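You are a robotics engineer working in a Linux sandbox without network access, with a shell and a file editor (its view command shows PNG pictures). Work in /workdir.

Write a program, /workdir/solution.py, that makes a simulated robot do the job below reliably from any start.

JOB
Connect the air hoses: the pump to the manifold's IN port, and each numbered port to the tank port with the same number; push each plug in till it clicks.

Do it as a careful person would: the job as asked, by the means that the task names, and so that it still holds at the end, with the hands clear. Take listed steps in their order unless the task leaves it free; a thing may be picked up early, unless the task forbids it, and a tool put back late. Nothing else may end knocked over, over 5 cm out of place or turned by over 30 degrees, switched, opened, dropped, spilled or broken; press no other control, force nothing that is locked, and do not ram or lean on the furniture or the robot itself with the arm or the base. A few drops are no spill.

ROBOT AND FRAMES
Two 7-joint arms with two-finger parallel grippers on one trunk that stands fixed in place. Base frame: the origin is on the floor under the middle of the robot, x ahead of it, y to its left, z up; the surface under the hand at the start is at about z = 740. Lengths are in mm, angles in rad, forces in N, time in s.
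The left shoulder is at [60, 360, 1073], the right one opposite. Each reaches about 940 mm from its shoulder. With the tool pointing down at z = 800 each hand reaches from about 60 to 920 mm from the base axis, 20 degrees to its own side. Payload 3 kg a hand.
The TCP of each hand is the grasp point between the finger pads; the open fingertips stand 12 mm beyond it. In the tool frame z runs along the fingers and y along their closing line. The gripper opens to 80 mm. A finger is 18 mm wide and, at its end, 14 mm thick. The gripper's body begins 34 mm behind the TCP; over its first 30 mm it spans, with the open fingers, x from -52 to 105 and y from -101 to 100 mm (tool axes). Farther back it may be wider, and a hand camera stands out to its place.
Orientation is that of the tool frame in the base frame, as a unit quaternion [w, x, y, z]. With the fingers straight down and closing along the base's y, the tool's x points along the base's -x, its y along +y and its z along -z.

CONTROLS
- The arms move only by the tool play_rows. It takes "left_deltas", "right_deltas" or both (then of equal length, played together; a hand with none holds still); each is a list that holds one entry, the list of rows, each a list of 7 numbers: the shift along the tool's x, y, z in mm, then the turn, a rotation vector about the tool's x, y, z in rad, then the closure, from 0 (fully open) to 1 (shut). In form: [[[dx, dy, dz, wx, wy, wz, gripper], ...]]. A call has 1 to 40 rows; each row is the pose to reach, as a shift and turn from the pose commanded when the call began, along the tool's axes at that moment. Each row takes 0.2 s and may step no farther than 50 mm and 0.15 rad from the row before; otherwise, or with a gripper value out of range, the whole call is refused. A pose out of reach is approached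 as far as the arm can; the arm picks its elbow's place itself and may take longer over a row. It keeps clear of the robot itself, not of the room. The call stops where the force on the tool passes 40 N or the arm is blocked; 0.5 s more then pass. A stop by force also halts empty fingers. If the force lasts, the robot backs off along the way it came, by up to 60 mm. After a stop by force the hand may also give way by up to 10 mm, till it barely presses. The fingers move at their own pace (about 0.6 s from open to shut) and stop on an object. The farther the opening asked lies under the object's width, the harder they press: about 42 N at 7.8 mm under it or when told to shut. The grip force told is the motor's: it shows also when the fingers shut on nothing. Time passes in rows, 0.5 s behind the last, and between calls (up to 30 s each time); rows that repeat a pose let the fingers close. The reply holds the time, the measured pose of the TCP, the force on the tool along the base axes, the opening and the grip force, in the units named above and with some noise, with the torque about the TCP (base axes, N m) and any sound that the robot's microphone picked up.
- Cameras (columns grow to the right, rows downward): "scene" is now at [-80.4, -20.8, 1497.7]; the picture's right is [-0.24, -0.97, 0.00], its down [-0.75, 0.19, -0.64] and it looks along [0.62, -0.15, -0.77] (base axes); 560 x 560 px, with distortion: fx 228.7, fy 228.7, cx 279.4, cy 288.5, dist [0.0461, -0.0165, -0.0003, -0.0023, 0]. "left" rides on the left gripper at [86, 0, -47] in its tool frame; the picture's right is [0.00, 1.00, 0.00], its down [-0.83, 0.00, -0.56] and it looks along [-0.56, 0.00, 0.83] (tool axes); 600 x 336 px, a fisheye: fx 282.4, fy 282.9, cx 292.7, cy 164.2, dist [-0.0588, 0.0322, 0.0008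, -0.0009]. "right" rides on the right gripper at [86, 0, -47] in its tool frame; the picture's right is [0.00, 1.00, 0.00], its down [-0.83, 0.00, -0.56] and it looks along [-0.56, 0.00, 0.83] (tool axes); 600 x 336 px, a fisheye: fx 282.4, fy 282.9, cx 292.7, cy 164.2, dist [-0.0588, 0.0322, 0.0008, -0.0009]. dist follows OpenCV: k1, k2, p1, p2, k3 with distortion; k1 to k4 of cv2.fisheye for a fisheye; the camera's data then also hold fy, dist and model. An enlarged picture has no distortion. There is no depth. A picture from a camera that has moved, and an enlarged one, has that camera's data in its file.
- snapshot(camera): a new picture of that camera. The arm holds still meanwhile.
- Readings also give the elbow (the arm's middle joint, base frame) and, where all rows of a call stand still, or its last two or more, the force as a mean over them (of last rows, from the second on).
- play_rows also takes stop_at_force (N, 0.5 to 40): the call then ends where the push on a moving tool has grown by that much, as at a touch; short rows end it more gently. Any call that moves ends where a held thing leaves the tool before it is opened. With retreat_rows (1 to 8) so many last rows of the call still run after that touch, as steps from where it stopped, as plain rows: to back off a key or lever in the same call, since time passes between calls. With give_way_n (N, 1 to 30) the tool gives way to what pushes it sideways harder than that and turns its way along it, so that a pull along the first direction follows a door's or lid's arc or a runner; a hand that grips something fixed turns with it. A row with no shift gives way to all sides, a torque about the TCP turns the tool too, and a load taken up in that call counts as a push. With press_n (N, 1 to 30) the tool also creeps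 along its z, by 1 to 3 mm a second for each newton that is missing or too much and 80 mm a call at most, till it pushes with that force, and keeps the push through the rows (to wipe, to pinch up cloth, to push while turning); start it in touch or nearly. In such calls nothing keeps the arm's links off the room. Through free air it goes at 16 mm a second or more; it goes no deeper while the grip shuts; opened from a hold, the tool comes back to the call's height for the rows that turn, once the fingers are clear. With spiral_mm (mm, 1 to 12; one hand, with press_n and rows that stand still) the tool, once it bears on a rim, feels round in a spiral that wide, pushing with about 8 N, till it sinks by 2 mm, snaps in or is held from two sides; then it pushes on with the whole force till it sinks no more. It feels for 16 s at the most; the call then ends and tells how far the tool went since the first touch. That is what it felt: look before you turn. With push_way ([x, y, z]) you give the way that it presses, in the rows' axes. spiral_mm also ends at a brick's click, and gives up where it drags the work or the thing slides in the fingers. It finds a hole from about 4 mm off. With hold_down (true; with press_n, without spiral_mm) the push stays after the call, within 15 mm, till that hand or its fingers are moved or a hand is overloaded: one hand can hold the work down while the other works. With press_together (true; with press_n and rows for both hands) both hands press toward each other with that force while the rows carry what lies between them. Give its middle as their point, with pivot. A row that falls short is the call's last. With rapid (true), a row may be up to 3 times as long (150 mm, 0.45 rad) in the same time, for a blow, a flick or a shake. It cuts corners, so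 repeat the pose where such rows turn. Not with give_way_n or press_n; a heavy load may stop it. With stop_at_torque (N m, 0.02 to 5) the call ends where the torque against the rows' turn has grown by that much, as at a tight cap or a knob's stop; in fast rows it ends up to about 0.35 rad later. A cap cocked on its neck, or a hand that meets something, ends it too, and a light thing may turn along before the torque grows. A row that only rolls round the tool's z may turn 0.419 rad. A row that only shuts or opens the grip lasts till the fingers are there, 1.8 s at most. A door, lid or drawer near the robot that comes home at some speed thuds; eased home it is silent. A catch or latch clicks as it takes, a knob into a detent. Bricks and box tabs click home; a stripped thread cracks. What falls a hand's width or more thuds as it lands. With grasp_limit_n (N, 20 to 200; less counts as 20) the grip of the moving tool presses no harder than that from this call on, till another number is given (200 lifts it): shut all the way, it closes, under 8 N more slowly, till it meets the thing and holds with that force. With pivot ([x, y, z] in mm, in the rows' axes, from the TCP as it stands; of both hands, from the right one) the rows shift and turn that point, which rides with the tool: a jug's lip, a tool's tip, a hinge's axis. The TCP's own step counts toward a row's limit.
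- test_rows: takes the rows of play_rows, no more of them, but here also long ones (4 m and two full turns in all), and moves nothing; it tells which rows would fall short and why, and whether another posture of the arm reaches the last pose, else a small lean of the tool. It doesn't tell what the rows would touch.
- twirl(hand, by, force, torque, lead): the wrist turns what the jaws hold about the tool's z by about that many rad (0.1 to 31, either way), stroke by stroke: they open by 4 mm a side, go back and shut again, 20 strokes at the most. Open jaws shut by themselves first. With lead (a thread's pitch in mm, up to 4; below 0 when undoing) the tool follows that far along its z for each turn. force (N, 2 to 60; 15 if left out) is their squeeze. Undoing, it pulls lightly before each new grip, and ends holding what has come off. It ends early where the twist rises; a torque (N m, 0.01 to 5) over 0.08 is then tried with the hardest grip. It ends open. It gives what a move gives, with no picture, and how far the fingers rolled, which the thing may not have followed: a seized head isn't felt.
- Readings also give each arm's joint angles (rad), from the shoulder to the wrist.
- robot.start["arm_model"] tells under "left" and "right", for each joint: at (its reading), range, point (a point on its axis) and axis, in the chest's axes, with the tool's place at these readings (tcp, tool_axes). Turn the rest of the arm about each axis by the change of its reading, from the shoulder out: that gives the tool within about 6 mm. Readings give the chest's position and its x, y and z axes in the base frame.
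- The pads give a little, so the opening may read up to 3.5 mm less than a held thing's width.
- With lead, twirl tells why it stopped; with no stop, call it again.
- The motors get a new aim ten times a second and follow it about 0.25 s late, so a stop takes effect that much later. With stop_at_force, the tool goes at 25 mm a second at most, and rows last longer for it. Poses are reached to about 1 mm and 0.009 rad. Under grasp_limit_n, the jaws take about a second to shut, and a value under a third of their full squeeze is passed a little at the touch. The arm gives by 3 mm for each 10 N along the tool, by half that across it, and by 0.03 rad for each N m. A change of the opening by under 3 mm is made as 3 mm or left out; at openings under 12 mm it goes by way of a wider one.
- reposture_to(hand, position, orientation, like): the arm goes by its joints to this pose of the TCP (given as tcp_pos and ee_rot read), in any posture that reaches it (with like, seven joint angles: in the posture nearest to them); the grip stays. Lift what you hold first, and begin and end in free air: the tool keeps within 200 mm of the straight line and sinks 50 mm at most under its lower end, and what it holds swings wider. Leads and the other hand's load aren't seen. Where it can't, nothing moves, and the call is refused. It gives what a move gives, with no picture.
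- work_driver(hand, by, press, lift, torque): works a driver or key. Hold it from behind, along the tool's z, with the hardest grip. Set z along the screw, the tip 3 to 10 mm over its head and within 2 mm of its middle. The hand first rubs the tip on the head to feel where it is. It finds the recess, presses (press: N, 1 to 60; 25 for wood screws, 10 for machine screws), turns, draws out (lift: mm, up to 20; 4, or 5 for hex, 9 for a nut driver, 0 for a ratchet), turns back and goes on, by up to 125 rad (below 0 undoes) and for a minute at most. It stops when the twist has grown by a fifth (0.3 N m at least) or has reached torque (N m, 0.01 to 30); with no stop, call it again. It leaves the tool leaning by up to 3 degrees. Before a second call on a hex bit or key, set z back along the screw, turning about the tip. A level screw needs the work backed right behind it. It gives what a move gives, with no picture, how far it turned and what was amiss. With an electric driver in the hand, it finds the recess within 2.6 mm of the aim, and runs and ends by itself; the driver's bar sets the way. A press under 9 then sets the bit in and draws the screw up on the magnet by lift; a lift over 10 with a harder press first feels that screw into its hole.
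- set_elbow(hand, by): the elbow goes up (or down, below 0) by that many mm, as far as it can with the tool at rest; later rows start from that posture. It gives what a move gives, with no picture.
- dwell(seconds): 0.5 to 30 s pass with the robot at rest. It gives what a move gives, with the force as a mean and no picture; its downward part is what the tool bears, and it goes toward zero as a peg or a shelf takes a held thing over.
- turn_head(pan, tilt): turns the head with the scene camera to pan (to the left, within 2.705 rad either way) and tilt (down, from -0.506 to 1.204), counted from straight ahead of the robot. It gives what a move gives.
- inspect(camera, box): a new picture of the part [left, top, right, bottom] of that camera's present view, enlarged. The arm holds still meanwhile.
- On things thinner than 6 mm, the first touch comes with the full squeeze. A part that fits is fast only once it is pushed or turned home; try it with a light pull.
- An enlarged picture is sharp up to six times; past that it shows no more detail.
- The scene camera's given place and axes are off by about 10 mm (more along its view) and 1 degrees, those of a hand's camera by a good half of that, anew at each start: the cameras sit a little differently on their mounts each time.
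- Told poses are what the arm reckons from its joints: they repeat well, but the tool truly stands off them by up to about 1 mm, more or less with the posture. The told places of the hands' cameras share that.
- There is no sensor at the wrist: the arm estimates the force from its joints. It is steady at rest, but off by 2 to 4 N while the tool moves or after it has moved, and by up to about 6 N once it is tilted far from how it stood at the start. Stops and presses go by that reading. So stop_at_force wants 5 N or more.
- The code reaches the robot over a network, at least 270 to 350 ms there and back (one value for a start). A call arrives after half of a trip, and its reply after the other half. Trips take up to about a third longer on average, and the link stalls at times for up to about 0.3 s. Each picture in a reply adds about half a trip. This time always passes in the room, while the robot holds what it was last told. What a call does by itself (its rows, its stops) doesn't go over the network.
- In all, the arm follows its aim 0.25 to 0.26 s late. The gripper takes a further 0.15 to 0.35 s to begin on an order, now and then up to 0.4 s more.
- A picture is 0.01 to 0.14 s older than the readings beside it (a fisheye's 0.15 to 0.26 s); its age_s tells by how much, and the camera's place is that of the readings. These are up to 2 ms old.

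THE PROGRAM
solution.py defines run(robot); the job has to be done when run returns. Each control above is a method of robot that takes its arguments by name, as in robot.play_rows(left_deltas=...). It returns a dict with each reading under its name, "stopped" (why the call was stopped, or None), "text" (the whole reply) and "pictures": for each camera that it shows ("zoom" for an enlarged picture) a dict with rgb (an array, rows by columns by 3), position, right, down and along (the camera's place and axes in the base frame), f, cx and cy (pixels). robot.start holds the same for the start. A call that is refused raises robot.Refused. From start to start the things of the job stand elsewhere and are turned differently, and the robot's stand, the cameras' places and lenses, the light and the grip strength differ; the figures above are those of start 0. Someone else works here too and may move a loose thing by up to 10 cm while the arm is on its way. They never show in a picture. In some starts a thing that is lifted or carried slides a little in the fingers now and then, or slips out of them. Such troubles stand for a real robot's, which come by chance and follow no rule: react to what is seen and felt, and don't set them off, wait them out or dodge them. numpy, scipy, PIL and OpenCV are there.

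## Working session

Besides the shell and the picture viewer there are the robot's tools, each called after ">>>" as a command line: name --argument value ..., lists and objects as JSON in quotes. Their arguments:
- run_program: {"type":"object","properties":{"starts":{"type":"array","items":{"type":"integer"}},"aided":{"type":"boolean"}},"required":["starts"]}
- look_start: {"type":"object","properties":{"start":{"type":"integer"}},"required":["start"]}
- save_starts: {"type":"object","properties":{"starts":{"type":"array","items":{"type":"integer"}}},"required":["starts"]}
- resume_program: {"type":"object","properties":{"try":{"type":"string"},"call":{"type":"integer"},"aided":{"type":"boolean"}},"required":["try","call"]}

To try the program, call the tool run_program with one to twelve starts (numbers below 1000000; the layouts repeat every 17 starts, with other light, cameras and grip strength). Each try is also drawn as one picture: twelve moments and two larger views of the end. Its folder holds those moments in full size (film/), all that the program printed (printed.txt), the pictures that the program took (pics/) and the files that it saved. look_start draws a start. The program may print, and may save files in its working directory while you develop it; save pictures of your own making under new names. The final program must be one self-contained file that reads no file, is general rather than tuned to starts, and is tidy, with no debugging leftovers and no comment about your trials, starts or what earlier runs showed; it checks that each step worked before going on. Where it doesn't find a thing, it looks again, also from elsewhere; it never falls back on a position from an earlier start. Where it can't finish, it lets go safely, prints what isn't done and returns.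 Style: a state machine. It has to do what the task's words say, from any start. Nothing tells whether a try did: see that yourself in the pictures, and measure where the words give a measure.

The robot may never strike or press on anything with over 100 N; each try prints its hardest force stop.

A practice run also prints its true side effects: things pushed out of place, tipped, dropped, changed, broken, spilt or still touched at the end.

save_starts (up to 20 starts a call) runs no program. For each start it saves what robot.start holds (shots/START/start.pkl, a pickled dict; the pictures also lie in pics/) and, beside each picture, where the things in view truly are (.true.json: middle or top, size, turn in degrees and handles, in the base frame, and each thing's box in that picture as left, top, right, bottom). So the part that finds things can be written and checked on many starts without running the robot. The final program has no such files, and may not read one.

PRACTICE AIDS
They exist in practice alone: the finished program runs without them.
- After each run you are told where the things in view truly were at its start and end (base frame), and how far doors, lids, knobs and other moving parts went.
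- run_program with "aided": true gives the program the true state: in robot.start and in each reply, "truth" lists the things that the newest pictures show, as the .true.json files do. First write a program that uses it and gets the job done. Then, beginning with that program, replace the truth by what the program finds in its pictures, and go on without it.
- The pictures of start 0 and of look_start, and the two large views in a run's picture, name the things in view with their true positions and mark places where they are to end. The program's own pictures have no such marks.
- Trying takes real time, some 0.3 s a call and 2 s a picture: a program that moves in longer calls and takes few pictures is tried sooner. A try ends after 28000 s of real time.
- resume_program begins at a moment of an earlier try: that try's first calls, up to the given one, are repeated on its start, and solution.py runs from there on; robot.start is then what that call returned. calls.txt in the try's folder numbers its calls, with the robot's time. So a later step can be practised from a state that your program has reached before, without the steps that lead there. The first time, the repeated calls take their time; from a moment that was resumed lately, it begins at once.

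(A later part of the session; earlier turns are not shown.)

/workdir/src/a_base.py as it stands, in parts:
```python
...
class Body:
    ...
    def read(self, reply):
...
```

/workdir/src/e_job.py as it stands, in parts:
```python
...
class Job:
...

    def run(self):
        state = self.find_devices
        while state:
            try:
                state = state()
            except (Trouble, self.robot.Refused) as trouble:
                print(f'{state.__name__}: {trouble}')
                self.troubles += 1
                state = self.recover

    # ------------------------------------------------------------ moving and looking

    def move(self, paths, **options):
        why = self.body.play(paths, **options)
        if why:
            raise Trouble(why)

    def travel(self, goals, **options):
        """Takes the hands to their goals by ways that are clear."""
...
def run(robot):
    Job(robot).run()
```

```bash
cd /workdir && for d in runs/027*; do echo $d; grep -v '^>>\|^hoses' $d/log.txt | cut -c1-170; done
```

```text
runs/027_start0
!! Trouble('the views of the manifold disagree') [ 642.4 -166.3  921.8   -0.6    0.3   -0.    26.2] [-0.6 -0.2 -1.5]
!! IndexError('list index out of range') [ 600.  -399.8 1050.1   -0.    -0.    -0.    25.7] [ 0.3 -1.2 -1. ]
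runs/027_start3
mend 116 0.27 787.1 99.69 [  1.    0.8 -10.1  -0.1  -0.    0. ] [ 0.   2.3 -0.8  0.1 -0.7 -0. ] [0. 0. 0. 0. 0. 0.] [(array([ 726.9, -230.8,  787. ]), np.float64(-1.7)), 
ground plug true - model [-0.5 -0.9 -1.8] 90 11.5
port plug true - model [ 0.2 -0.4 -0.9] 90 11.5
seen [0.2 0.1 0.2] held [ 1.9 -0.3 -1.4] 0.67 manifold -88.0
VAR (1.2, 0, 0.28, 8, 0)
aligned plug true - model [-0.5  0.7  0. ] 90 11.5
   3.2 [ 1.9  0.2 -1.3] [-4.4  2.4 -2.6] held [ 2.4 -0.1 -0.2] [[762.0, -231.0, -92.0]] [(706.0, 92)] 
   4.4 [ 3.   0.  -2.3] [-6.   1.6 -4.5] held [ 2.4 -0.1 -1.1] [[762.0, -231.0, -92.0]] [(707.0, 95)] 
   5.6 [ 4.1 -0.2 -2.2] [-5.   1.8 -4.8] held [ 3.4 -0.  -1.7] [[763.0, -232.0, -91.0]] [(709.0, 95)] 
   6.8 [ 5.5 -0.4 -2.2] [-6.4  2.  -4.3] held [ 2.9 -0.1 -1.7] [[764.0, -232.0, -91.0]] [(710.0, 96)] 
   8.0 [ 6.8 -0.5 -1.6] [-6.9  1.  -4.4] held [ 2.4  0.  -2.1] [[764.0, -232.0, -91.0]] [(712.0, 96)] 
   9.2 [ 8.8 -0.9 -1.5] [-5.6  0.8 -4.8] held [-0.5  0.  -2.9] [[765.0, -232.0, -90.0]] [(713.0, 97)] 
   10.4 [ 9.1 -0.7 -2.8] [-6.2 -1.  -2.6] held [-0.5  0.2 -2.7] [[766.0, -232.0, -90.0]] [(713.0, 99)] 
   11.6 [10.7 -0.9 -2.4] [-5.   2.6 -4.5] held [-0.9  0.2 -2.7] [[766.0, -232.0, -90.0]] [(714.0, 99)] 
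   12.8 [12.3 -1.  -1.3] [-5.9  0.7 -2.5] held [-2.3 -0.  -3.4] [[767.0, -231.0, -90.0]] [(715.0, 99)] 
   14.0 [12.9 -0.7 -2.4] [-4.6  0.2 -4.5] held [-2.8  0.1 -3.7] [[767.0, -231.0, -90.0]] [(715.0, 101)] 
   15.2 [13.8 -0.9 -3.1] [-4.4  0.3 -6.6] held [-2.8  0.3 -3.7] [[768.0, -231.0, -89.0]] [(716.0, 103)] 
   16.4 [15.1 -1.  -2.6] [-5.9 -0.5 -4. ] held [-2.7  0.5 -3.7] [[769.0, -231.0, -89.0]] [(717.0, 102)] 
   17.6 [17.2 -1.1 -2.5] [-5.4 -0.5 -6.2] held [-3.2  0.2 -3.6] [[770.0, -231.0, -89.0]] [(719.0, 102)] 
!! Trouble('no click') [ 710.5 -318.4  794.9   -0.     0.6   -0.    11.2] [-5.4 -0.5 -6.2]
ground plug true - model [0.4 0.1 0.3] 90 11.5
port plug true - model [ 0.1 -0.3  0.1] 91 11.5
seen [0.6 0.4 0.1] held [ 1.  -0.5 -0.9] 0.66 right tank -42.0
VAR (1.2, 0, 0.28, 8, 0)
aligned plug true - model [-0.7  0.6  0.7] 91 11.5
   3.2 [ 2.2  0.6 -3.1] [-4.4  5.6 -3.1] held [-0.9  0.3 -0.6] [[766.0, -458.0, -92.0]] [(701.0, 96)] 
   4.4 [ 3.2  0.1 -3.4] [-5.5  0.6 -6.4] held [-0.9  0.6 -0.8] [[766.0, -458.0, -92.0]] [(702.0, 98)] 
   5.6 [ 5.9  0.8 -2.6] [-3.2  1.9 -8. ] held [-1.4  0.  -1.7] [[769.0, -457.0, -92.0]] [(704.0, 100)] 
   6.8 [ 5.9  0.2 -2.2] [-5.6  2.7 -6.7] held [-1.9 -0.  -1.9] [[768.0, -458.0, -91.0]] [(704.0, 97)] 
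   8.0 [ 7.8  0.  -3.1] [-1.4  3.8 -8.9] held [-0.9  0.2 -2.6] [[770.0, -458.0, -91.0]] [(706.0, 104)] 
   9.2 [ 9.   1.9 -1.8] [-2.1  2.8 -7.9] held [-1.4 -0.9 -3.7] [[772.0, -456.0, -91.0]] [(707.0, 107)] 
   10.4 [10.3  0.3 -3.1] [-6.7  2.7 -6.8] held [-2.3  0.6 -3.6] [[772.0, -457.0, -90.0]] [(708.0, 108)] 
   11.6 [11.  -0.9 -2.9] [-4.9 -0.5 -7. ] held [-3.2  0.5 -3.6] [[770.0, -457.0, -89.0]] [(708.0, 103)] 
   12.8 [12.2 -0.7  0.5] [-4.7  2.8 -0.4] held [10.5  0.3  2.1] [[771.0, -457.0, -88.0]] [(708.0, 111)] 
   14.0 [12.8 -0.3 -2.6] [-6.4  1.5 -2. ] held [-4.9  0.4 -3.4] [[771.0, -458.0, -88.0]] [(709.0, 108)] 
   15.2 [12.9 -1.1 -4.6] [-3.8 -0.3 -6.2] held [10.4 -0.3  1.8] [[772.0, -457.0, -88.0]] [(709.0, 106)] 
   16.4 [15.2 -1.4 -4.6] [-6.3 -1.4 -5.2] held [10.5 -0.4  2.7] [[773.0, -457.0, -88.0]] [(711.0, 109)] 
   17.6 [16.5  0.1 -4. ] [-2.8  1.  -6.7] held [10.4 -0.2  2.1] [[774.0, -456.0, -88.0]] [(712.0, 111)] 
!! Trouble('no click') [ 705.5 -497.9  792.7   -0.     0.6   -0.    11.2] [-2.8  1.  -6.7]
!! Trouble('something lies under the hand') [ 604.  -386.1  765.5   -1.5    0.6   -0.    26.3] [-0.2  1.3  2.6]
ground plug true - model [ 0.3  2.  -0.5] 90 11.5
port plug true - model [ 1.8  0.2 -0.9] 92 11.3
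seen [0.6 0.2 0.2] held [ 9.4 -0.5 -2.3] 0.51 pump 0.0
VAR (1.2, 0.8, 0.28, 4, 0)
aligned plug true - model [-2.7  0.3  1.9] 92 11.3
   3.2 [ 1.1 -1.3 -0.1] [-3.   2.1  0. ] held [ 4.7 -0.7 -0.1] [[778.0, -52.0, -90.0]] [(711.0, 91)] 
   4.4 [-0.4 -1.9 -0. ] [-1.7  1.9  0.1] held [ 4.6 -0.3  0. ] [[777.0, -54.0, -89.0]] [(710.0, 92)] 
   5.6 [-0.8 -2.3 -0.1] [-2.3  1.6  0. ] held [ 4.7 -0.6 -1.1] [[777.0, -54.0, -88.0]] [(709.0, 94)] 
   6.8 [-1.3 -3.4 -0.7] [-1.7  2.3  0.4] held [ 4.7 -0.4 -1. ] [[777.0, -55.0, -87.0]] [(709.0, 95)] 
   8.0 [-2.1 -4.7 -0.7] [-1.6  1.5 -1.2] held [ 4.1 -0.4 -1.6] [[777.0, -55.0, -87.0]] [(708.0, 95)] 
   9.2 [-3.2 -5.3 -0.8] [-1.6  1.4 -0.9] held [ 9.2 -0.7  3.6] [[777.0, -55.0, -87.0]] [(707.0, 96)] 
   10.4 [-3.7 -6.3 -0.5] [-3.6  1.6 -1.1] held [ 3.6 -0.2 -2.4] [[777.0, -55.0, -87.0]] [(706.0, 96)] 
   11.6 [-5.  -6.8 -1.7] [-2.7  2.5  0.9] held [-4.3 -0.6 -0.2] [[777.0, -55.0, -87.0]] [(705.0, 96)] 
   12.8 [-5.4 -7.5 -1.6] [-3.1  2.4 -0.7] held [-4.3 -0.1 -0.8] [[777.0, -55.0, -87.0]] [(705.0, 96)] 
   14.0 [-7.1 -8.4 -1.5] [-2.6  2.5  0.1] held [ 3.6 -0.7 -2.4] [[777.0, -55.0, -87.0]] [(703.0, 97)] 
   15.2 [-7.5 -9.  -2. ] [-2.7  1.   0.6] held [ 3.6 -1.8 -2.5] [[777.0, -55.0, -87.0]] [(702.0, 97)] 
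   16.4 [ -8.5 -10.2  -2. ] [-2.   2.5 -0.5] held [-2.9 -1.4 -1.3] [[777.0, -55.0, -87.0]] [(702.0, 97)] 
   17.6 [ -8.7 -11.5  -1.9] [-2.9  3.5 -1.4] held [-2.9 -2.3 -2.2] [[777.0, -55.0, -87.0]] [(701.0, 98)] 
   18.8 [ -9.8 -12.2  -2.2] [-3.2  2.6  0.9] held [-2.5 -2.6 -2.1] [[777.0, -55.0, -87.0]] [(700.0, 98)] 
!! Trouble('no click') [687.  -60.5 793.4   0.    0.6  -0.2  11.3] [-3.2  2.6  0.9]
!! Trouble('the right hand fell short of its goal') [ 613.6 -162.4  929.3    0.     0.5   -0.2   26.3] [-2.   2.1  0. ]
!! Trouble('the right hand fell short of its goal') [ 606.4 -174.2  946.2    0.     0.5   -0.2   25.9] [-2.4  1.8  0.1]
!! Trouble('the right hand fell short of its goal') [ 600.5 -180.7  961.     0.     0.5   -0.2   25.9] [-1.6  1.9 -1.2]
!! Trouble('the right hand fell short of its goal') [ 594.2 -188.4  975.1    0.     0.5   -0.2   25.9] [-2.4  1.5 -0.7]
!! Trouble('the right hand fell short of its goal') [ 587.8 -195.1  988.1    0.     0.5   -0.2   25.9] [-2.3  3.5  0.1]
!! Trouble('the right hand fell short of its goal') [ 584.5 -201.1  995.6    0.     0.5   -0.2   25.9] [-2.9  2.  -0.5]
!! Trouble('the right hand fell short of its goal') [ 582.  -207.9 1002.7    0.     0.5   -0.2   25.9] [-2.   2.2 -0.6]
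!! Trouble('the right hand fell short of its goal') [ 579.  -213.3 1007.9    0.     0.5   -0.2   25.9] [-1.9  2.5 -0.7]
!! Trouble('the right hand fell short of its goal') [ 576.7 -219.5 1014.1    0.     0.5   -0.2   25.9] [-3.2  1.8 -0.1]
!! Trouble('the right hand fell short of its goal') [ 573.8 -224.7 1018.9    0.1    0.5   -0.2   25.9] [-2.6  1.7 -0.4]
!! Trouble('the right hand fell short of its goal') [ 571.3 -230.2 1024.1    0.1    0.5   -0.1   25.9] [-1.2  2.4  0.8]
!! Trouble('the right hand fell short of its goal') [ 569.1 -235.7 1029.     0.1    0.5   -0.1   25.9] [-0.5  1.2 -0.6]
!! Trouble('the right hand fell short of its goal') [ 567.6 -241.  1034.     0.1    0.5   -0.1   25.9] [-2.7  2.4 -0.2]
!! Trouble('the right hand fell short of its goal') [ 564.9 -246.6 1037.8    0.1    0.5   -0.1   25.9] [-2.2  2.4  1.2]
!! Trouble('the right hand fell short of its goal') [ 563.3 -251.2 1041.9    0.     0.5   -0.1   25.9] [-2.4  2.6  0. ]
!! Trouble('the right hand fell short of its goal') [ 560.4 -256.2 1046.5    0.1    0.5   -0.1   25.9] [-2.5  3.1 -0.8]
!! Trouble('the right hand fell short of its goal') [ 558.7 -260.6 1049.9    0.1    0.5   -0.1   25.9] [-3.5  2.4 -1.2]
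!! Trouble('the right hand fell short of its goal') [ 557.1 -265.7 1053.1    0.1    0.5   -0.1   25.9] [-2.3  1.9  0.3]
!! Trouble('the right hand fell short of its goal') [ 555.6 -269.8 1056.4    0.1    0.6   -0.1   25.9] [-2.7  3.4  0.3]
!! Trouble('the right hand fell short of its goal') [ 553.2 -273.6 1060.4    0.1    0.6   -0.1   25.9] [-2.5  2.1  1.5]
!! Trouble('the right hand fell short of its goal') [ 552.  -277.8 1063.2    0.1    0.6   -0.1   25.9] [-2.8  1.4  0.9]
!! Trouble('the right hand fell short of its goal') [ 550.4 -282.3 1066.8    0.1    0.6   -0.1   25.9] [-2.5  1.1  0.2]
!! Trouble('the right hand fell short of its goal') [ 549.  -286.4 1070.     0.1    0.6   -0.1   25.9] [-2.3  2.3 -0.6]
!! Trouble('the right hand fell short of its goal') [ 546.8 -287.8 1074.     0.1    0.6   -0.1   25.9] [-3.5  1.2 -0.8]
!! Trouble('the right hand fell short of its goal') [ 547.  -289.  1073.1    0.1    0.6   -0.1   25.9] [-2.7  1.2 -0.9]
!! Trouble('the right hand fell short of its goal') [ 546.4 -290.2 1072.4    0.1    0.6   -0.1   25.9] [-3.4  1.7 -0.5]
!! Trouble('the right hand fell short of its goal') [ 544.6 -291.2 1077.3    0.1    0.6   -0.1   25.9] [-3.1  1.4 -0.4]
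!! Trouble('the right hand fell short of its goal') [ 544.6 -293.2 1076.     0.1    0.6   -0.1   25.9] [-3.1  1.9 -0.8]
!! Trouble('the right hand fell short of its goal') [ 545.5 -294.8 1075.3    0.1    0.6   -0.1   25.9] [-1.7  2.  -0.4]
!! Trouble('the right hand fell short of its goal') [ 546.6 -298.2 1072.8    0.1    0.6   -0.1   25.9] [-3.3  1.7  0.8]
!! Trouble('the right hand fell short of its goal') [ 547.6 -299.9 1071.6    0.1    0.6   -0.1   25.9] [-2.5  1.8 -0.8]
!! Trouble('the right hand fell short of its goal') [ 546.7 -301.2 1071.4    0.     0.6   -0.1   25.9] [-1.9  1.3 -0.2]
!! Trouble('the right hand fell short of its goal') [ 546.7 -302.3 1070.5    0.     0.6   -0.1   25.9] [-2.4  1.5 -0.4]
!! Trouble('the right hand fell short of its goal') [ 546.9 -303.  1069.3    0.     0.6   -0.1   25.9] [-2.6  1.8  0.1]
!! Trouble('the right hand fell short of its goal') [ 547.3 -304.3 1069.     0.     0.6   -0.1   25.9] [-3.2  2.3 -0.8]
!! Trouble('the right hand fell short of its goal') [ 545.  -304.8 1074.6    0.     0.6   -0.1   25.9] [-2.8  1.6 -0.5]
!! Trouble('the right hand fell short of its goal') [ 545.1 -305.  1074.5    0.     0.6   -0.1   25.9] [-2.7  1.6 -0.5]
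!! Trouble('the right hand fell short of its goal') [ 545.1 -305.  1074.5    0.     0.6   -0.1   25.9] [-2.7  1.6 -0.5]
!! Trouble('the right hand fell short of its goal') [ 545.1 -305.1 1074.5    0.     0.6   -0.1   25.9] [-2.8  1.7 -0.5]
!! Trouble('the right hand fell short of its goal') [ 545.1 -305.1 1074.5    0.     0.6   -0.1   25.9] [-2.7  1.6 -0.5]
!! Trouble('the right hand fell short of its goal') [ 545.1 -305.1 1074.5    0.     0.6   -0.1   25.9] [-2.7  1.7 -0.5]
!! Trouble('the right hand fell short of its goal') [ 545.1 -305.1 1074.5    0.     0.6   -0.1   25.9] [-2.7  1.7 -0.5]
!! Trouble('the right hand fell short of its goal') [ 545.1 -305.1 1074.5    0.     0.6   -0.1   25.9] [-2.7  1.7 -0.5]
!! Trouble('the right hand fell short of its goal') [ 545.1 -305.1 1074.5    0.     0.6   -0.1   25.9] [-2.7  1.7 -0.5]
!! Trouble('the right hand fell short of its goal') [ 545.1 -305.1 1074.5    0.     0.6   -0.1   25.9] [-2.7  1.8 -0.5]
!! Trouble('the right hand fell short of its goal') [ 545.1 -305.1 1074.5    0.     0.6   -0.1   25.9] [-2.7  1.7 -0.5]
!! Trouble('the right hand fell short of its goal') [ 545.1 -305.1 1074.5    0.     0.6   -0.1   25.9] [-2.7  1.8 -0.5]
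!! Trouble('the right hand fell short of its goal') [ 545.1 -305.1 1074.5    0.     0.6   -0.1   25.9] [-2.7  1.8 -0.5]
!! Trouble('the right hand fell short of its goal') [ 545.1 -305.  1074.5    0.     0.6   -0.1   25.9] [-2.7  1.7 -0.5]
!! Trouble('the right hand fell short of its goal') [ 545.1 -305.  1074.5    0.     0.6   -0.1   25.9] [-2.7  1.8 -0.5]
!! Trouble('the right hand fell short of its goal') [ 545.1 -305.  1074.5    0.     0.6   -0.1   25.9] [-2.7  1.8 -0.5]
!! Trouble('the right hand fell short of its goal') [ 545.1 -305.1 1074.5    0.     0.6   -0.1   25.9] [-2.7  1.7 -0.4]
!! Trouble('the right hand fell short of its goal') [ 545.1 -305.  1074.5    0.     0.6   -0.1   25.9] [-2.7  1.7 -0.4]
!! Trouble('the right hand fell short of its goal') [ 545.1 -305.1 1074.5    0.     0.6   -0.1   25.9] [-2.7  1.7 -0.4]
!! Trouble('the right hand fell short of its goal') [ 545.1 -305.1 1074.5    0.     0.6   -0.1   25.9] [-2.8  1.7 -0.5]
!! Trouble('the right hand fell short of its goal') [ 545.1 -305.1 1074.5    0.     0.6   -0.1   25.9] [-2.7  1.7 -0.4]
!! Trouble('the right hand fell short of its goal') [ 545.1 -305.  1074.5    0.     0.6   -0.1   25.9] [-2.7  1.7 -0.4]
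!! Trouble('the right hand fell short of its goal') [ 545.1 -305.  1074.5    0.     0.6   -0.1   25.9] [-2.7  1.7 -0.4]
!! Trouble('the right hand fell short of its goal') [ 545.1 -305.  1074.5    0.     0.6   -0.1   25.9] [-2.7  1.7 -0.4]
!! Trouble('the right hand fell short of its goal') [ 545.1 -305.1 1074.5    0.     0.6   -0.1   25.9] [-2.7  1.7 -0.4]
!! Trouble('the right hand fell short of its goal') [ 545.1 -305.1 1074.5    0.     0.6   -0.1   25.9] [-2.7  1.8 -0.4]
!! Trouble('the right hand fell short of its goal') [ 545.1 -305.  1074.5    0.     0.6   -0.1   25.9] [-2.7  1.8 -0.4]
!! Trouble('the right hand fell short of its goal') [ 545.1 -305.1 1074.5    0.     0.6   -0.1   25.9] [-2.7  1.7 -0.4]
!! Trouble('the right hand fell short of its goal') [ 545.1 -305.1 1074.5    0.     0.6   -0.1   25.9] [-2.8  1.7 -0.4]
!! Trouble('the right hand fell short of its goal') [ 545.1 -305.1 1074.5    0.     0.6   -0.1   25.9] [-2.7  1.8 -0.4]
!! Trouble('the right hand fell short of its goal') [ 545.1 -305.1 1074.5    0.     0.6   -0.1   25.9] [-2.8  1.8 -0.4]
!! Trouble('the right hand fell short of its goal') [ 545.1 -305.1 1074.5    0.     0.6   -0.1   25.9] [-2.8  1.8 -0.4]
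!! Trouble('the right hand fell short of its goal') [ 545.1 -305.1 1074.5    0.     0.6   -0.1   25.9] [-2.8  1.8 -0.4]
!! Trouble('the right hand fell short of its goal') [ 545.1 -305.1 1074.5    0.     0.6   -0.1   25.9] [-2.8  1.8 -0.5]
!! Trouble('the right hand fell short of its goal') [ 545.1 -305.1 1074.5    0.     0.6   -0.1   25.9] [-2.8  1.8 -0.5]
!! Trouble('the right hand fell short of its goal') [ 545.1 -305.  1074.5    0.     0.6   -0.1   25.9] [-2.8  1.8 -0.5]
!! Trouble('the right hand fell short of its goal') [ 545.1 -305.1 1074.5    0.     0.6   -0.1   25.9] [-2.8  1.8 -0.5]
!! Trouble('the right hand fell short of its goal') [ 545.1 -305.1 1074.5    0.     0.6   -0.1   25.9] [-2.8  1.9 -0.4]
!! Trouble('the right hand fell short of its goal') [ 545.1 -305.1 1074.5    0.     0.6   -0.1   25.9] [-2.8  1.9 -0.4]
!! Trouble('the right hand fell short of its goal') [ 545.1 -305.1 1074.5    0.     0.6   -0.1   25.9] [-2.9  1.8 -0.5]
!! Trouble('the right hand fell short of its goal') [ 545.1 -305.1 1074.5    0.     0.6   -0.1   26.5] [-2.8  1.8 -0.4]
!! Trouble('the right hand fell short of its goal') [ 545.1 -305.  1074.5    0.     0.6   -0.1   25.9] [-2.8  1.8 -0.4]
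!! Trouble('the right hand fell short of its goal') [ 545.1 -305.  1074.5    0.     0.6   -0.1   25.9] [-2.8  1.8 -0.4]
< truncated lines 143-11799 >
... goal') [ 545.1 -305.1 1074.5    0.     0.6   -0.1   25.9] [-2.4  1.2  0.8]
!! Trouble('the right hand fell short of its goal') [ 545.1 -305.1 1074.5    0.     0.6   -0.1   25.9] [-2.3  1.2  0.8]
!! Trouble('the right hand fell short of its goal') [ 545.1 -305.1 1074.5    0.     0.6   -0.1   25.9] [-2.4  1.2  0.8]
!! Trouble('the right hand fell short of its goal') [ 545.1 -305.1 1074.5    0.     0.6   -0.1   25.9] [-2.4  1.2  0.8]
!! Trouble('the right hand fell short of its goal') [ 545.1 -305.1 1074.5    0.     0.6   -0.1   25.9] [-2.4  1.2  0.8]
!! Trouble('the right hand fell short of its goal') [ 545.1 -305.1 1074.5    0.     0.6   -0.1   25.9] [-2.4  1.2  0.8]
!! Trouble('the right hand fell short of its goal') [ 545.1 -305.1 1074.5    0.     0.6   -0.1   25.9] [-2.4  1.2  0.9]
!! Trouble('the right hand fell short of its goal') [ 545.1 -305.  1074.5    0.     0.6   -0.1   25.9] [-2.4  1.2  0.8]
!! Trouble('the right hand fell short of its goal') [ 545.1 -305.1 1074.5    0.     0.6   -0.1   25.9] [-2.4  1.2  0.8]
!! Trouble('the right hand fell short of its goal') [ 545.1 -305.  1074.5    0.     0.6   -0.1   25.9] [-2.3  1.2  0.8]
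!! Trouble('the right hand fell short of its goal') [ 545.1 -305.  1074.5    0.     0.6   -0.1   25.9] [-2.4  1.2  0.8]
!! Trouble('the right hand fell short of its goal') [ 545.1 -305.1 1074.5    0.     0.6   -0.1   25.9] [-2.4  1.2  0.8]
!! Trouble('the right hand fell short of its goal') [ 545.1 -305.1 1074.5    0.     0.6   -0.1   25.9] [-2.4  1.2  0.8]
!! Trouble('the right hand fell short of its goal') [ 545.1 -305.1 1074.5    0.     0.6   -0.1   25.9] [-2.4  1.2  0.8]
!! Trouble('the right hand fell short of its goal') [ 545.1 -305.1 1074.5    0.     0.6   -0.1   25.9] [-2.3  1.2  0.8]
!! Trouble('the right hand fell short of its goal') [ 545.1 -305.1 1074.5    0.     0.6   -0.1   25.9] [-2.4  1.2  0.8]
!! Trouble('the right hand fell short of its goal') [ 545.1 -305.1 1074.5    0.     0.6   -0.1   25.9] [-2.3  1.2  0.8]
!! Trouble('the right hand fell short of its goal') [ 545.1 -305.1 1074.5    0.     0.6   -0.1   25.9] [-2.4  1.2  0.8]
!! Trouble('the right hand fell short of its goal') [ 545.1 -305.1 1074.5    0.     0.6   -0.1   25.9] [-2.3  1.2  0.8]
!! Trouble('the right hand fell short of its goal') [ 545.1 -305.1 1074.5    0.     0.6   -0.1   25.9] [-2.3  1.2  0.8]
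!! Trouble('the right hand fell short of its goal') [ 545.1 -305.  1074.5    0.     0.6   -0.1   25.9] [-2.3  1.2  0.8]
!! Trouble('the right hand fell short of its goal') [ 545.1 -305.1 1074.5    0.     0.6   -0.1   25.9] [-2.3  1.3  0.8]
!! Trouble('the right hand fell short of its goal') [ 545.1 -305.1 1074.5    0.     0.6   -0.1   25.9] [-2.3  1.3  0.8]
!! Trouble('the right hand fell short of its goal') [ 545.1 -305.1 1074.5    0.     0.6   -0.1   25.9] [-2.3  1.3  0.9]
!! Trouble('the right hand fell short of its goal') [ 545.1 -305.1 1074.5    0.     0.6   -0.1   25.9] [-2.4  1.3  0.8]
!! Trouble('the right hand fell short of its goal') [ 545.1 -305.  1074.5    0.     0.6   -0.1   25.9] [-2.3  1.3  0.8]
!! Trouble('the right hand fell short of its goal') [ 545.1 -305.1 1074.5    0.     0.6   -0.1   25.9] [-2.4  1.3  0.8]
!! Trouble('the right hand fell short of its goal') [ 545.1 -305.1 1074.5    0.     0.6   -0.1   25.9] [-2.4  1.3  0.8]
!! Trouble('the right hand fell short of its goal') [ 545.1 -305.1 1074.5    0.     0.6   -0.1   25.9] [-2.4  1.4  0.7]
!! Trouble('the right hand fell short of its goal') [ 545.1 -305.1 1074.5    0.     0.6   -0.1   25.9] [-2.4  1.3  0.7]
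!! Trouble('the right hand fell short of its goal') [ 545.1 -305.1 1074.5    0.     0.6   -0.1   25.9] [-2.4  1.3  0.8]
!! Trouble('the right hand fell short of its goal') [ 545.1 -305.1 1074.5    0.     0.6   -0.1   25.9] [-2.4  1.4  0.7]
!! Trouble('the right hand fell short of its goal') [ 545.1 -305.1 1074.5    0.     0.6   -0.1   25.9] [-2.4  1.3  0.8]
!! Trouble('the right hand fell short of its goal') [ 545.1 -305.1 1074.5    0.     0.6   -0.1   25.9] [-2.4  1.3  0.8]
!! Trouble('the right hand fell short of its goal') [ 545.1 -305.1 1074.5    0.     0.6   -0.1   25.9] [-2.4  1.3  0.8]
!! Trouble('the right hand fell short of its goal') [ 545.1 -305.1 1074.5    0.     0.6   -0.1   25.9] [-2.4  1.2  0.8]
!! Trouble('the right hand fell short of its goal') [ 545.1 -305.1 1074.5    0.     0.6   -0.1   25.9] [-2.4  1.2  0.8]
!! Trouble('the right hand fell short of its goal') [ 545.1 -305.1 1074.5    0.     0.6   -0.1   25.9] [-2.4  1.3  0.8]
!! Trouble('the right hand fell short of its goal') [ 545.1 -305.1 1074.5    0.     0.6   -0.1   25.9] [-2.5  1.3  0.8]
!! Trouble('the right hand fell short of its goal') [ 545.1 -305.1 1074.5    0.     0.6   -0.1   25.9] [-2.4  1.3  0.7]
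!! Trouble('the right hand fell short of its goal') [ 545.1 -305.  1074.5    0.     0.6   -0.1   25.9] [-2.4  1.3  0.8]
!! Trouble('the right hand fell short of its goal') [ 545.1 -305.1 1074.5    0.     0.6   -0.1   25.9] [-2.4  1.3  0.8]
!! Trouble('the right hand fell short of its goal') [ 545.1 -305.1 1074.5    0.     0.6   -0.1   25.9] [-2.4  1.3  0.8]
!! Trouble('the right hand fell short of its goal') [ 545.1 -305.1 1074.5    0.     0.6   -0.1   25.9] [-2.4  1.3  0.7]
!! Trouble('the right hand fell short of its goal') [ 545.1 -305.1 1074.5    0.     0.6   -0.1   25.9] [-2.4  1.3  0.7]
!! Trouble('the right hand fell short of its goal') [ 545.1 -305.  1074.5    0.     0.6   -0.1   25.9] [-2.4  1.3  0.8]
!! Trouble('the right hand fell short of its goal') [ 545.1 -305.1 1074.5    0.     0.6   -0.1   25.9] [-2.5  1.4  0.8]
!! Trouble('the right hand fell short of its goal') [ 545.1 -305.  1074.5    0.     0.6   -0.1   25.9] [-2.4  1.3  0.7]
!! Trouble('the right hand fell short of its goal') [ 545.1 -305.  1074.5    0.     0.6   -0.1   25.9] [-2.4  1.3  0.7]
!! Trouble('the right hand fell short of its goal') [ 545.1 -305.1 1074.5    0.     0.6   -0.1   25.9] [-2.4  1.3  0.7]
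!! Trouble('the right hand fell short of its goal') [ 545.1 -305.  1074.5    0.     0.6   -0.1   25.9] [-2.5  1.3  0.7]
!! Trouble('the right hand fell short of its goal') [ 545.1 -305.  1074.5    0.     0.6   -0.1   25.9] [-2.4  1.3  0.7]
!! Trouble('the right hand fell short of its goal') [ 545.1 -305.1 1074.5    0.     0.6   -0.1   25.9] [-2.4  1.4  0.7]
!! Trouble('the right hand fell short of its goal') [ 545.1 -305.  1074.5    0.     0.6   -0.1   25.9] [-2.5  1.3  0.6]
!! Trouble('the right hand fell short of its goal') [ 545.1 -305.  1074.5    0.     0.6   -0.1   25.9] [-2.5  1.3  0.6]
!! Trouble('the right hand fell short of its goal') [ 545.1 -305.  1074.5    0.     0.6   -0.1   25.9] [-2.4  1.3  0.6]
!! Trouble('the right hand fell short of its goal') [ 545.1 -305.1 1074.5    0.     0.6   -0.1   25.9] [-2.5  1.3  0.6]
!! Trouble('the right hand fell short of its goal') [ 545.1 -305.1 1074.5    0.     0.6   -0.1   25.9] [-2.4  1.3  0.6]
!! Trouble('the right hand fell short of its goal') [ 545.1 -305.1 1074.5    0.     0.6   -0.1   25.9] [-2.5  1.3  0.6]
!! Trouble('the right hand fell short of its goal') [ 545.1 -305.1 1074.5    0.     0.6   -0.1   25.9] [-2.4  1.3  0.6]
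!! Trouble('the right hand fell short of its goal') [ 545.1 -305.1 1074.5    0.     0.6   -0.1   25.9] [-2.4  1.3  0.6]
!! Trouble('the right hand fell short of its goal') [ 545.1 -305.1 1074.5    0.     0.6   -0.1   25.9] [-2.4  1.3  0.6]
!! Trouble('the right hand fell short of its goal') [ 545.1 -305.1 1074.5    0.     0.6   -0.1   25.9] [-2.4  1.3  0.6]
!! Trouble('the right hand fell short of its goal') [ 545.1 -305.1 1074.5    0.     0.6   -0.1   25.9] [-2.5  1.3  0.6]
!! Trouble('the right hand fell short of its goal') [ 545.1 -305.1 1074.5    0.     0.6   -0.1   25.9] [-2.4  1.3  0.5]
!! Trouble('the right hand fell short of its goal') [ 545.1 -305.1 1074.5    0.     0.6   -0.1   25.9] [-2.4  1.3  0.6]
!! Trouble('the right hand fell short of its goal') [ 545.1 -305.1 1074.5    0.     0.6   -0.1   25.9] [-2.4  1.3  0.5]
!! Trouble('the right hand fell short of its goal') [ 545.1 -305.1 1074.5    0.     0.6   -0.1   25.9] [-2.4  1.4  0.6]
!! Trouble('the right hand fell short of its goal') [ 545.1 -305.1 1074.5    0.     0.6   -0.1   25.9] [-2.4  1.4  0.6]
!! Trouble('the right hand fell short of its goal') [ 545.1 -305.  1074.5    0.     0.6   -0.1   25.9] [-2.4  1.4  0.6]
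!! Trouble('the right hand fell short of its goal') [ 545.1 -305.1 1074.5    0.     0.6   -0.1   25.9] [-2.4  1.3  0.6]
!! Trouble('the right hand fell short of its goal') [ 545.1 -305.1 1074.5    0.     0.6   -0.1   25.9] [-2.4  1.2  0.6]
!! Trouble('the right hand fell short of its goal') [ 545.1 -305.  1074.5    0.     0.6   -0.1   25.9] [-2.4  1.3  0.6]
!! Trouble('the right hand fell short of its goal') [ 545.1 -305.1 1074.5    0.     0.6   -0.1   25.9] [-2.4  1.3  0.5]
!! Trouble('the right hand fell short of its goal') [ 545.1 -305.1 1074.5    0.     0.6   -0.1   25.9] [-2.4  1.3  0.5]
!! Trouble('the right hand fell short of its goal') [ 545.1 -305.  1074.5    0.     0.6   -0.1   25.9] [-2.3  1.3  0.5]
!! Trouble('the right hand fell short of its goal') [ 545.1 -305.  1074.5    0.     0.6   -0.1   25.9] [-2.3  1.3  0.6]
!! Trouble('the right hand fell short of its goal') [ 545.1 -305.  1074.5    0.     0.6   -0.1   25.9] [-2.4  1.3  0.5]
!! Trouble('the right hand fell short of its goal') [ 545.1 -305.  1074.5    0.     0.6   -0.1   25.9] [-2.4  1.3  0.5]
!! Trouble('the right hand fell short of its goal') [ 545.1 -305.1 1074.5    0.     0.6   -0.1   25.9] [-2.4  1.2  0.6]
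!! Trouble('the right hand fell short of its goal') [ 545.1 -305.1 1074.5    0.     0.6   -0.1   25.9] [-2.5  1.3  0.6]
!! Trouble('the right hand fell short of its goal') [ 545.1 -305.1 1074.5    0.     0.6   -0.1   25.9] [-2.4  1.3  0.5]
!! Trouble('the right hand fell short of its goal') [ 545.1 -305.1 1074.5    0.     0.6   -0.1   25.9] [-2.4  1.3  0.5]
!! Trouble('the right hand fell short of its goal') [ 545.1 -305.  1074.5    0.     0.6   -0.1   25.9] [-2.4  1.3  0.5]
!! Trouble('the right hand fell short of its goal') [ 545.1 -305.1 1074.5    0.     0.6   -0.1   25.9] [-2.4  1.3  0.5]
!! Trouble('the right hand fell short of its goal') [ 545.1 -305.1 1074.5    0.     0.6   -0.1   25.9] [-2.5  1.3  0.5]
!! Trouble('the right hand fell short of its goal') [ 545.1 -305.1 1074.5    0.     0.6   -0.1   25.9] [-2.5  1.3  0.5]
!! Trouble('the right hand fell short of its goal') [ 545.1 -305.1 1074.5    0.     0.6   -0.1   25.9] [-2.5  1.3  0.5]
!! Trouble('the right hand fell short of its goal') [ 545.1 -305.1 1074.5    0.     0.6   -0.1   25.9] [-2.5  1.3  0.5]
!! Trouble('the right hand fell short of its goal') [ 545.1 -305.  1074.5    0.     0.6   -0.1   25.9] [-2.5  1.3  0.4]
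!! Trouble('the right hand fell short of its goal') [ 545.1 -305.  1074.5    0.     0.6   -0.1   26.5] [-2.4  1.4  0.4]
!! Trouble('the right hand fell short of its goal') [ 545.1 -305.1 1074.5    0.     0.6   -0.1   25.9] [-2.4  1.3  0.5]
!! Trouble('the right hand fell short of its goal') [ 545.1 -305.1 1074.5    0.     0.6   -0.1   25.9] [-2.4  1.3  0.4]
!! Trouble('the right hand fell short of its goal') [ 545.1 -305.1 1074.5    0.     0.6   -0.1   25.9] [-2.4  1.3  0.4]
!! Trouble('the right hand fell short of its goal') [ 545.1 -305.1 1074.5    0.     0.6   -0.1   25.9] [-2.4  1.3  0.5]
!! Trouble('the right hand fell short of its goal') [ 545.1 -305.1 1074.5    0.     0.6   -0.1   25.9] [-2.4  1.3  0.4]
!! Trouble('the right hand fell short of its goal') [ 545.1 -305.1 1074.5    0.     0.6   -0.1   25.9] [-2.4  1.3  0.4]
!! Trouble('the right hand fell short of its goal') [ 545.1 -305.  1074.5    0.     0.6   -0.1   25.9] [-2.4  1.3  0.4]
!! Trouble('the right hand fell short of its goal') [ 545.1 -305.1 1074.5    0.     0.6   -0.1   25.9] [-2.4  1.3  0.5]
!! Trouble('the right hand fell short of its goal') [ 545.1 -305.1 1074.5    0.     0.6   -0.1   25.9] [-2.3  1.3  0.5]
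!! Trouble('the right hand fell short of its goal') [ 545.1 -305.1 1074.5    0.     0.6   -0.1   25.9] [-2.3  1.3  0.4]
runs/027_start7
mend 116 0.23 787.05 99.72 [ -4.2   0.7 -23.   -0.   -0.5   0.1] [ 0.8 -6.  -7.6 -0.1 -0.4 -0.5] [0. 0. 0. 0. 0. 0.] [(array([ 738.2, -226.2,  787. ]), np.float64(-1.1)),
ground plug true - model [-0.5  0.1 -1.2] 90 11.9
port plug true - model [-0.4 -0.2 -1. ] 90 11.9
seen [-0.5 -0.2 -0.1] held [ 1.  -0.1 -1.1] 0.72 manifold -88.0
VAR (1.2, 0, 0.28, 8, 0)
aligned plug true - model [-1.2  0.1  0.3] 90 11.9
   3.2 [ 2.3  0.  -2.4] [-2.8  0.1 -3.1] held [-2.  -0.3  0.2] [[773.0, -227.0, -91.0]] [(717.0, 94)] 
   4.4 [ 3.4 -0.3 -1.7] [-4.  -0.7 -4.4] held [ 0.5 -0.4  0.4] [[773.0, -227.0, -91.0]] [(718.0, 93)] 
   5.6 [ 4.5 -0.7 -1.5] [-5.9 -1.6 -3.1] held [-0.5 -0.4  0. ] [[773.0, -227.0, -91.0]] [(719.0, 93)] 
   6.8 [ 5.4 -0.5 -2.2] [-4.7 -0.8 -4.8] held [0.  0.  0.1] [[773.0, -227.0, -91.0]] [(720.0, 94)] 
   8.0 [ 7.1 -0.8 -1.8] [-2.7 -0.6 -4.2] held [ 0.   0.1 -0.4] [[774.0, -227.0, -91.0]] [(722.0, 94)] 
   9.2 [ 7.7 -0.6 -1.9] [-4.6 -3.  -5. ] held [ 2.7  0.1 -0.7] [[775.0, -227.0, -90.0]] [(723.0, 94)] 
   10.4 [ 9.  -0.4 -1.7] [-6.7 -1.8 -3.9] held [ 3.8  0.  -1. ] [[776.0, -227.0, -90.0]] [(725.0, 94)] 
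   11.6 [10.3 -1.  -2.1] [-5.9  0.  -1.7] held [ 3.8  0.3 -1.5] [[777.0, -227.0, -90.0]] [(726.0, 95)] 
   12.8 [11.5 -1.1 -2.1] [-3.6  0.9 -7.2] held [ 4.9 -0.  -2. ] [[778.0, -227.0, -89.0]] [(728.0, 96)] 
   14.0 [13.4 -1.5 -2.7] [-6.  -0.8 -6.2] held [ 6.1 -0.1 -1.9] [[780.0, -227.0, -88.0]] [(730.0, 97)] 
   15.2 [13.9 -1.5 -2.4] [-5.3 -2.9 -5.6] held [ 6.   0.2 -2.5] [[780.0, -227.0, -88.0]] [(731.0, 98)] 
   16.4 [15.  -1.4 -2.4] [-3.4 -4.1 -4.1] held [ 4.9 -0.1 -2.7] [[781.0, -227.0, -88.0]] [(732.0, 98)] 
   17.6 [16.5 -1.3 -2.4] [-4.2 -2.7 -5.8] held [ 4.9 -0.3 -2.8] [[782.0, -227.0, -87.0]] [(733.0, 98)] 
!! Trouble('no click') [ 721.5 -314.9  794.3   -0.     0.6    0.    11.5] [-4.2 -2.7 -5.8]
ground plug true - model [-1.1 -0.1 -1.6] 90 11.9
port plug true - model [-0.1  0.6 -1.1] 90 11.9
seen [-0.1 -0.4  0. ] held [ 2.1 -0.3 -1.4] 0.71 right tank -42.0
VAR (1.2, 0, 0.28, 8, 0)
aligned plug true - model [-0.8  0.5  0.2] 90 11.9
   3.2 [ 2.4 -0.1 -2.5] [-3.3  0.6 -5. ] held [-1.  -0.1 -1.3] [[778.0, -454.0, -91.0]] [(714.0, 97)] 
   4.4 [ 3.7  0.  -1.1] [-4.6  0.5 -4.3] held [-1.5  0.  -3.2] [[779.0, -454.0, -91.0]] [(715.0, 97)] 
   5.6 [ 4.4 -0.6 -1.3] [-4.7  1.8 -3.9] held [11.6  0.2  0.7] [[779.0, -454.0, -91.0]] [(715.0, 100)] 
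   6.8 [ 5.7 -0.6 -0.5] [-4.8  3.3  0. ] held [11.6 -0.2  0.1] [[779.0, -454.0, -91.0]] [(715.0, 103)] 
!! Trouble('stopped in row 9 (right hand): the held thing left the tool; the commanded pose is now the measured one') [ 707.9 -495.   795.7   -0.     0.6    0.1    0. ] [
!! Trouble('something lies under the hand') [ 612.5 -383.5  765.8   -1.5    0.6    0.    25.9] [0.  0.8 1.1]
!! Trouble('the right hand fell short of its goal') [618.7 157.4 828.6   1.5  -0.3  -0.   25.9] [-0.2 -0.1 -0.8]
```

```bash
cd /workdir && python3 - <<'E'
s=open('/workdir/src/e_job.py').read()
print(s[s.index("    def run(self):"):s.index("    # ------------------------------------------------------------ moving")])
E
grep -c . runs/027_start3/log.txt; grep -n -i "joint" runs/027_start3/log.txt | head -3; grep '^hoses' runs/027_start3/log.txt | head -2 | cut -c1-260; ls runs/027_start3/film
```

```text
    def run(self):
        state = self.find_devices
        while state:
            try:
                state = state()
            except (Trouble, self.robot.Refused) as trouble:
                print(f'{state.__name__}: {trouble}')
                self.troubles += 1
                state = self.recover


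47427
hoses [[(49, -171, -92), (49, 367, 88)], [(87, -271, -92), (87, 267, 88)], [(125, -171, -92), (126, 367, 88)], [(163, -271, -92), (164, 266, 88)], [(202, -171, -91), (202, 367, 88)]] mate None [ 0.3  0.  -0.4  2.1  0.   1.  -0.1]
hoses [[(49, -171, -92), (49, 367, 88)], [(87, -271, -92), (87, 267, 88)], [(125, -171, -92), (126, 367, 88)], [(163, -271, -92), (164, 266, 88)], [(202, -171, -91), (202, 367, 88)]] mate None [ 0.3  0.  -0.3  2.1 -0.   1.  -0.1]
00_0s.png
01_692s.png
02_2421s.png
03_4494s.png
04_8332s.png
05_11342s.png
06_15433s.png
07_21004s.png
08_28580s.png
09_33336s.png
10_38886s.png
11_44785s.png
```

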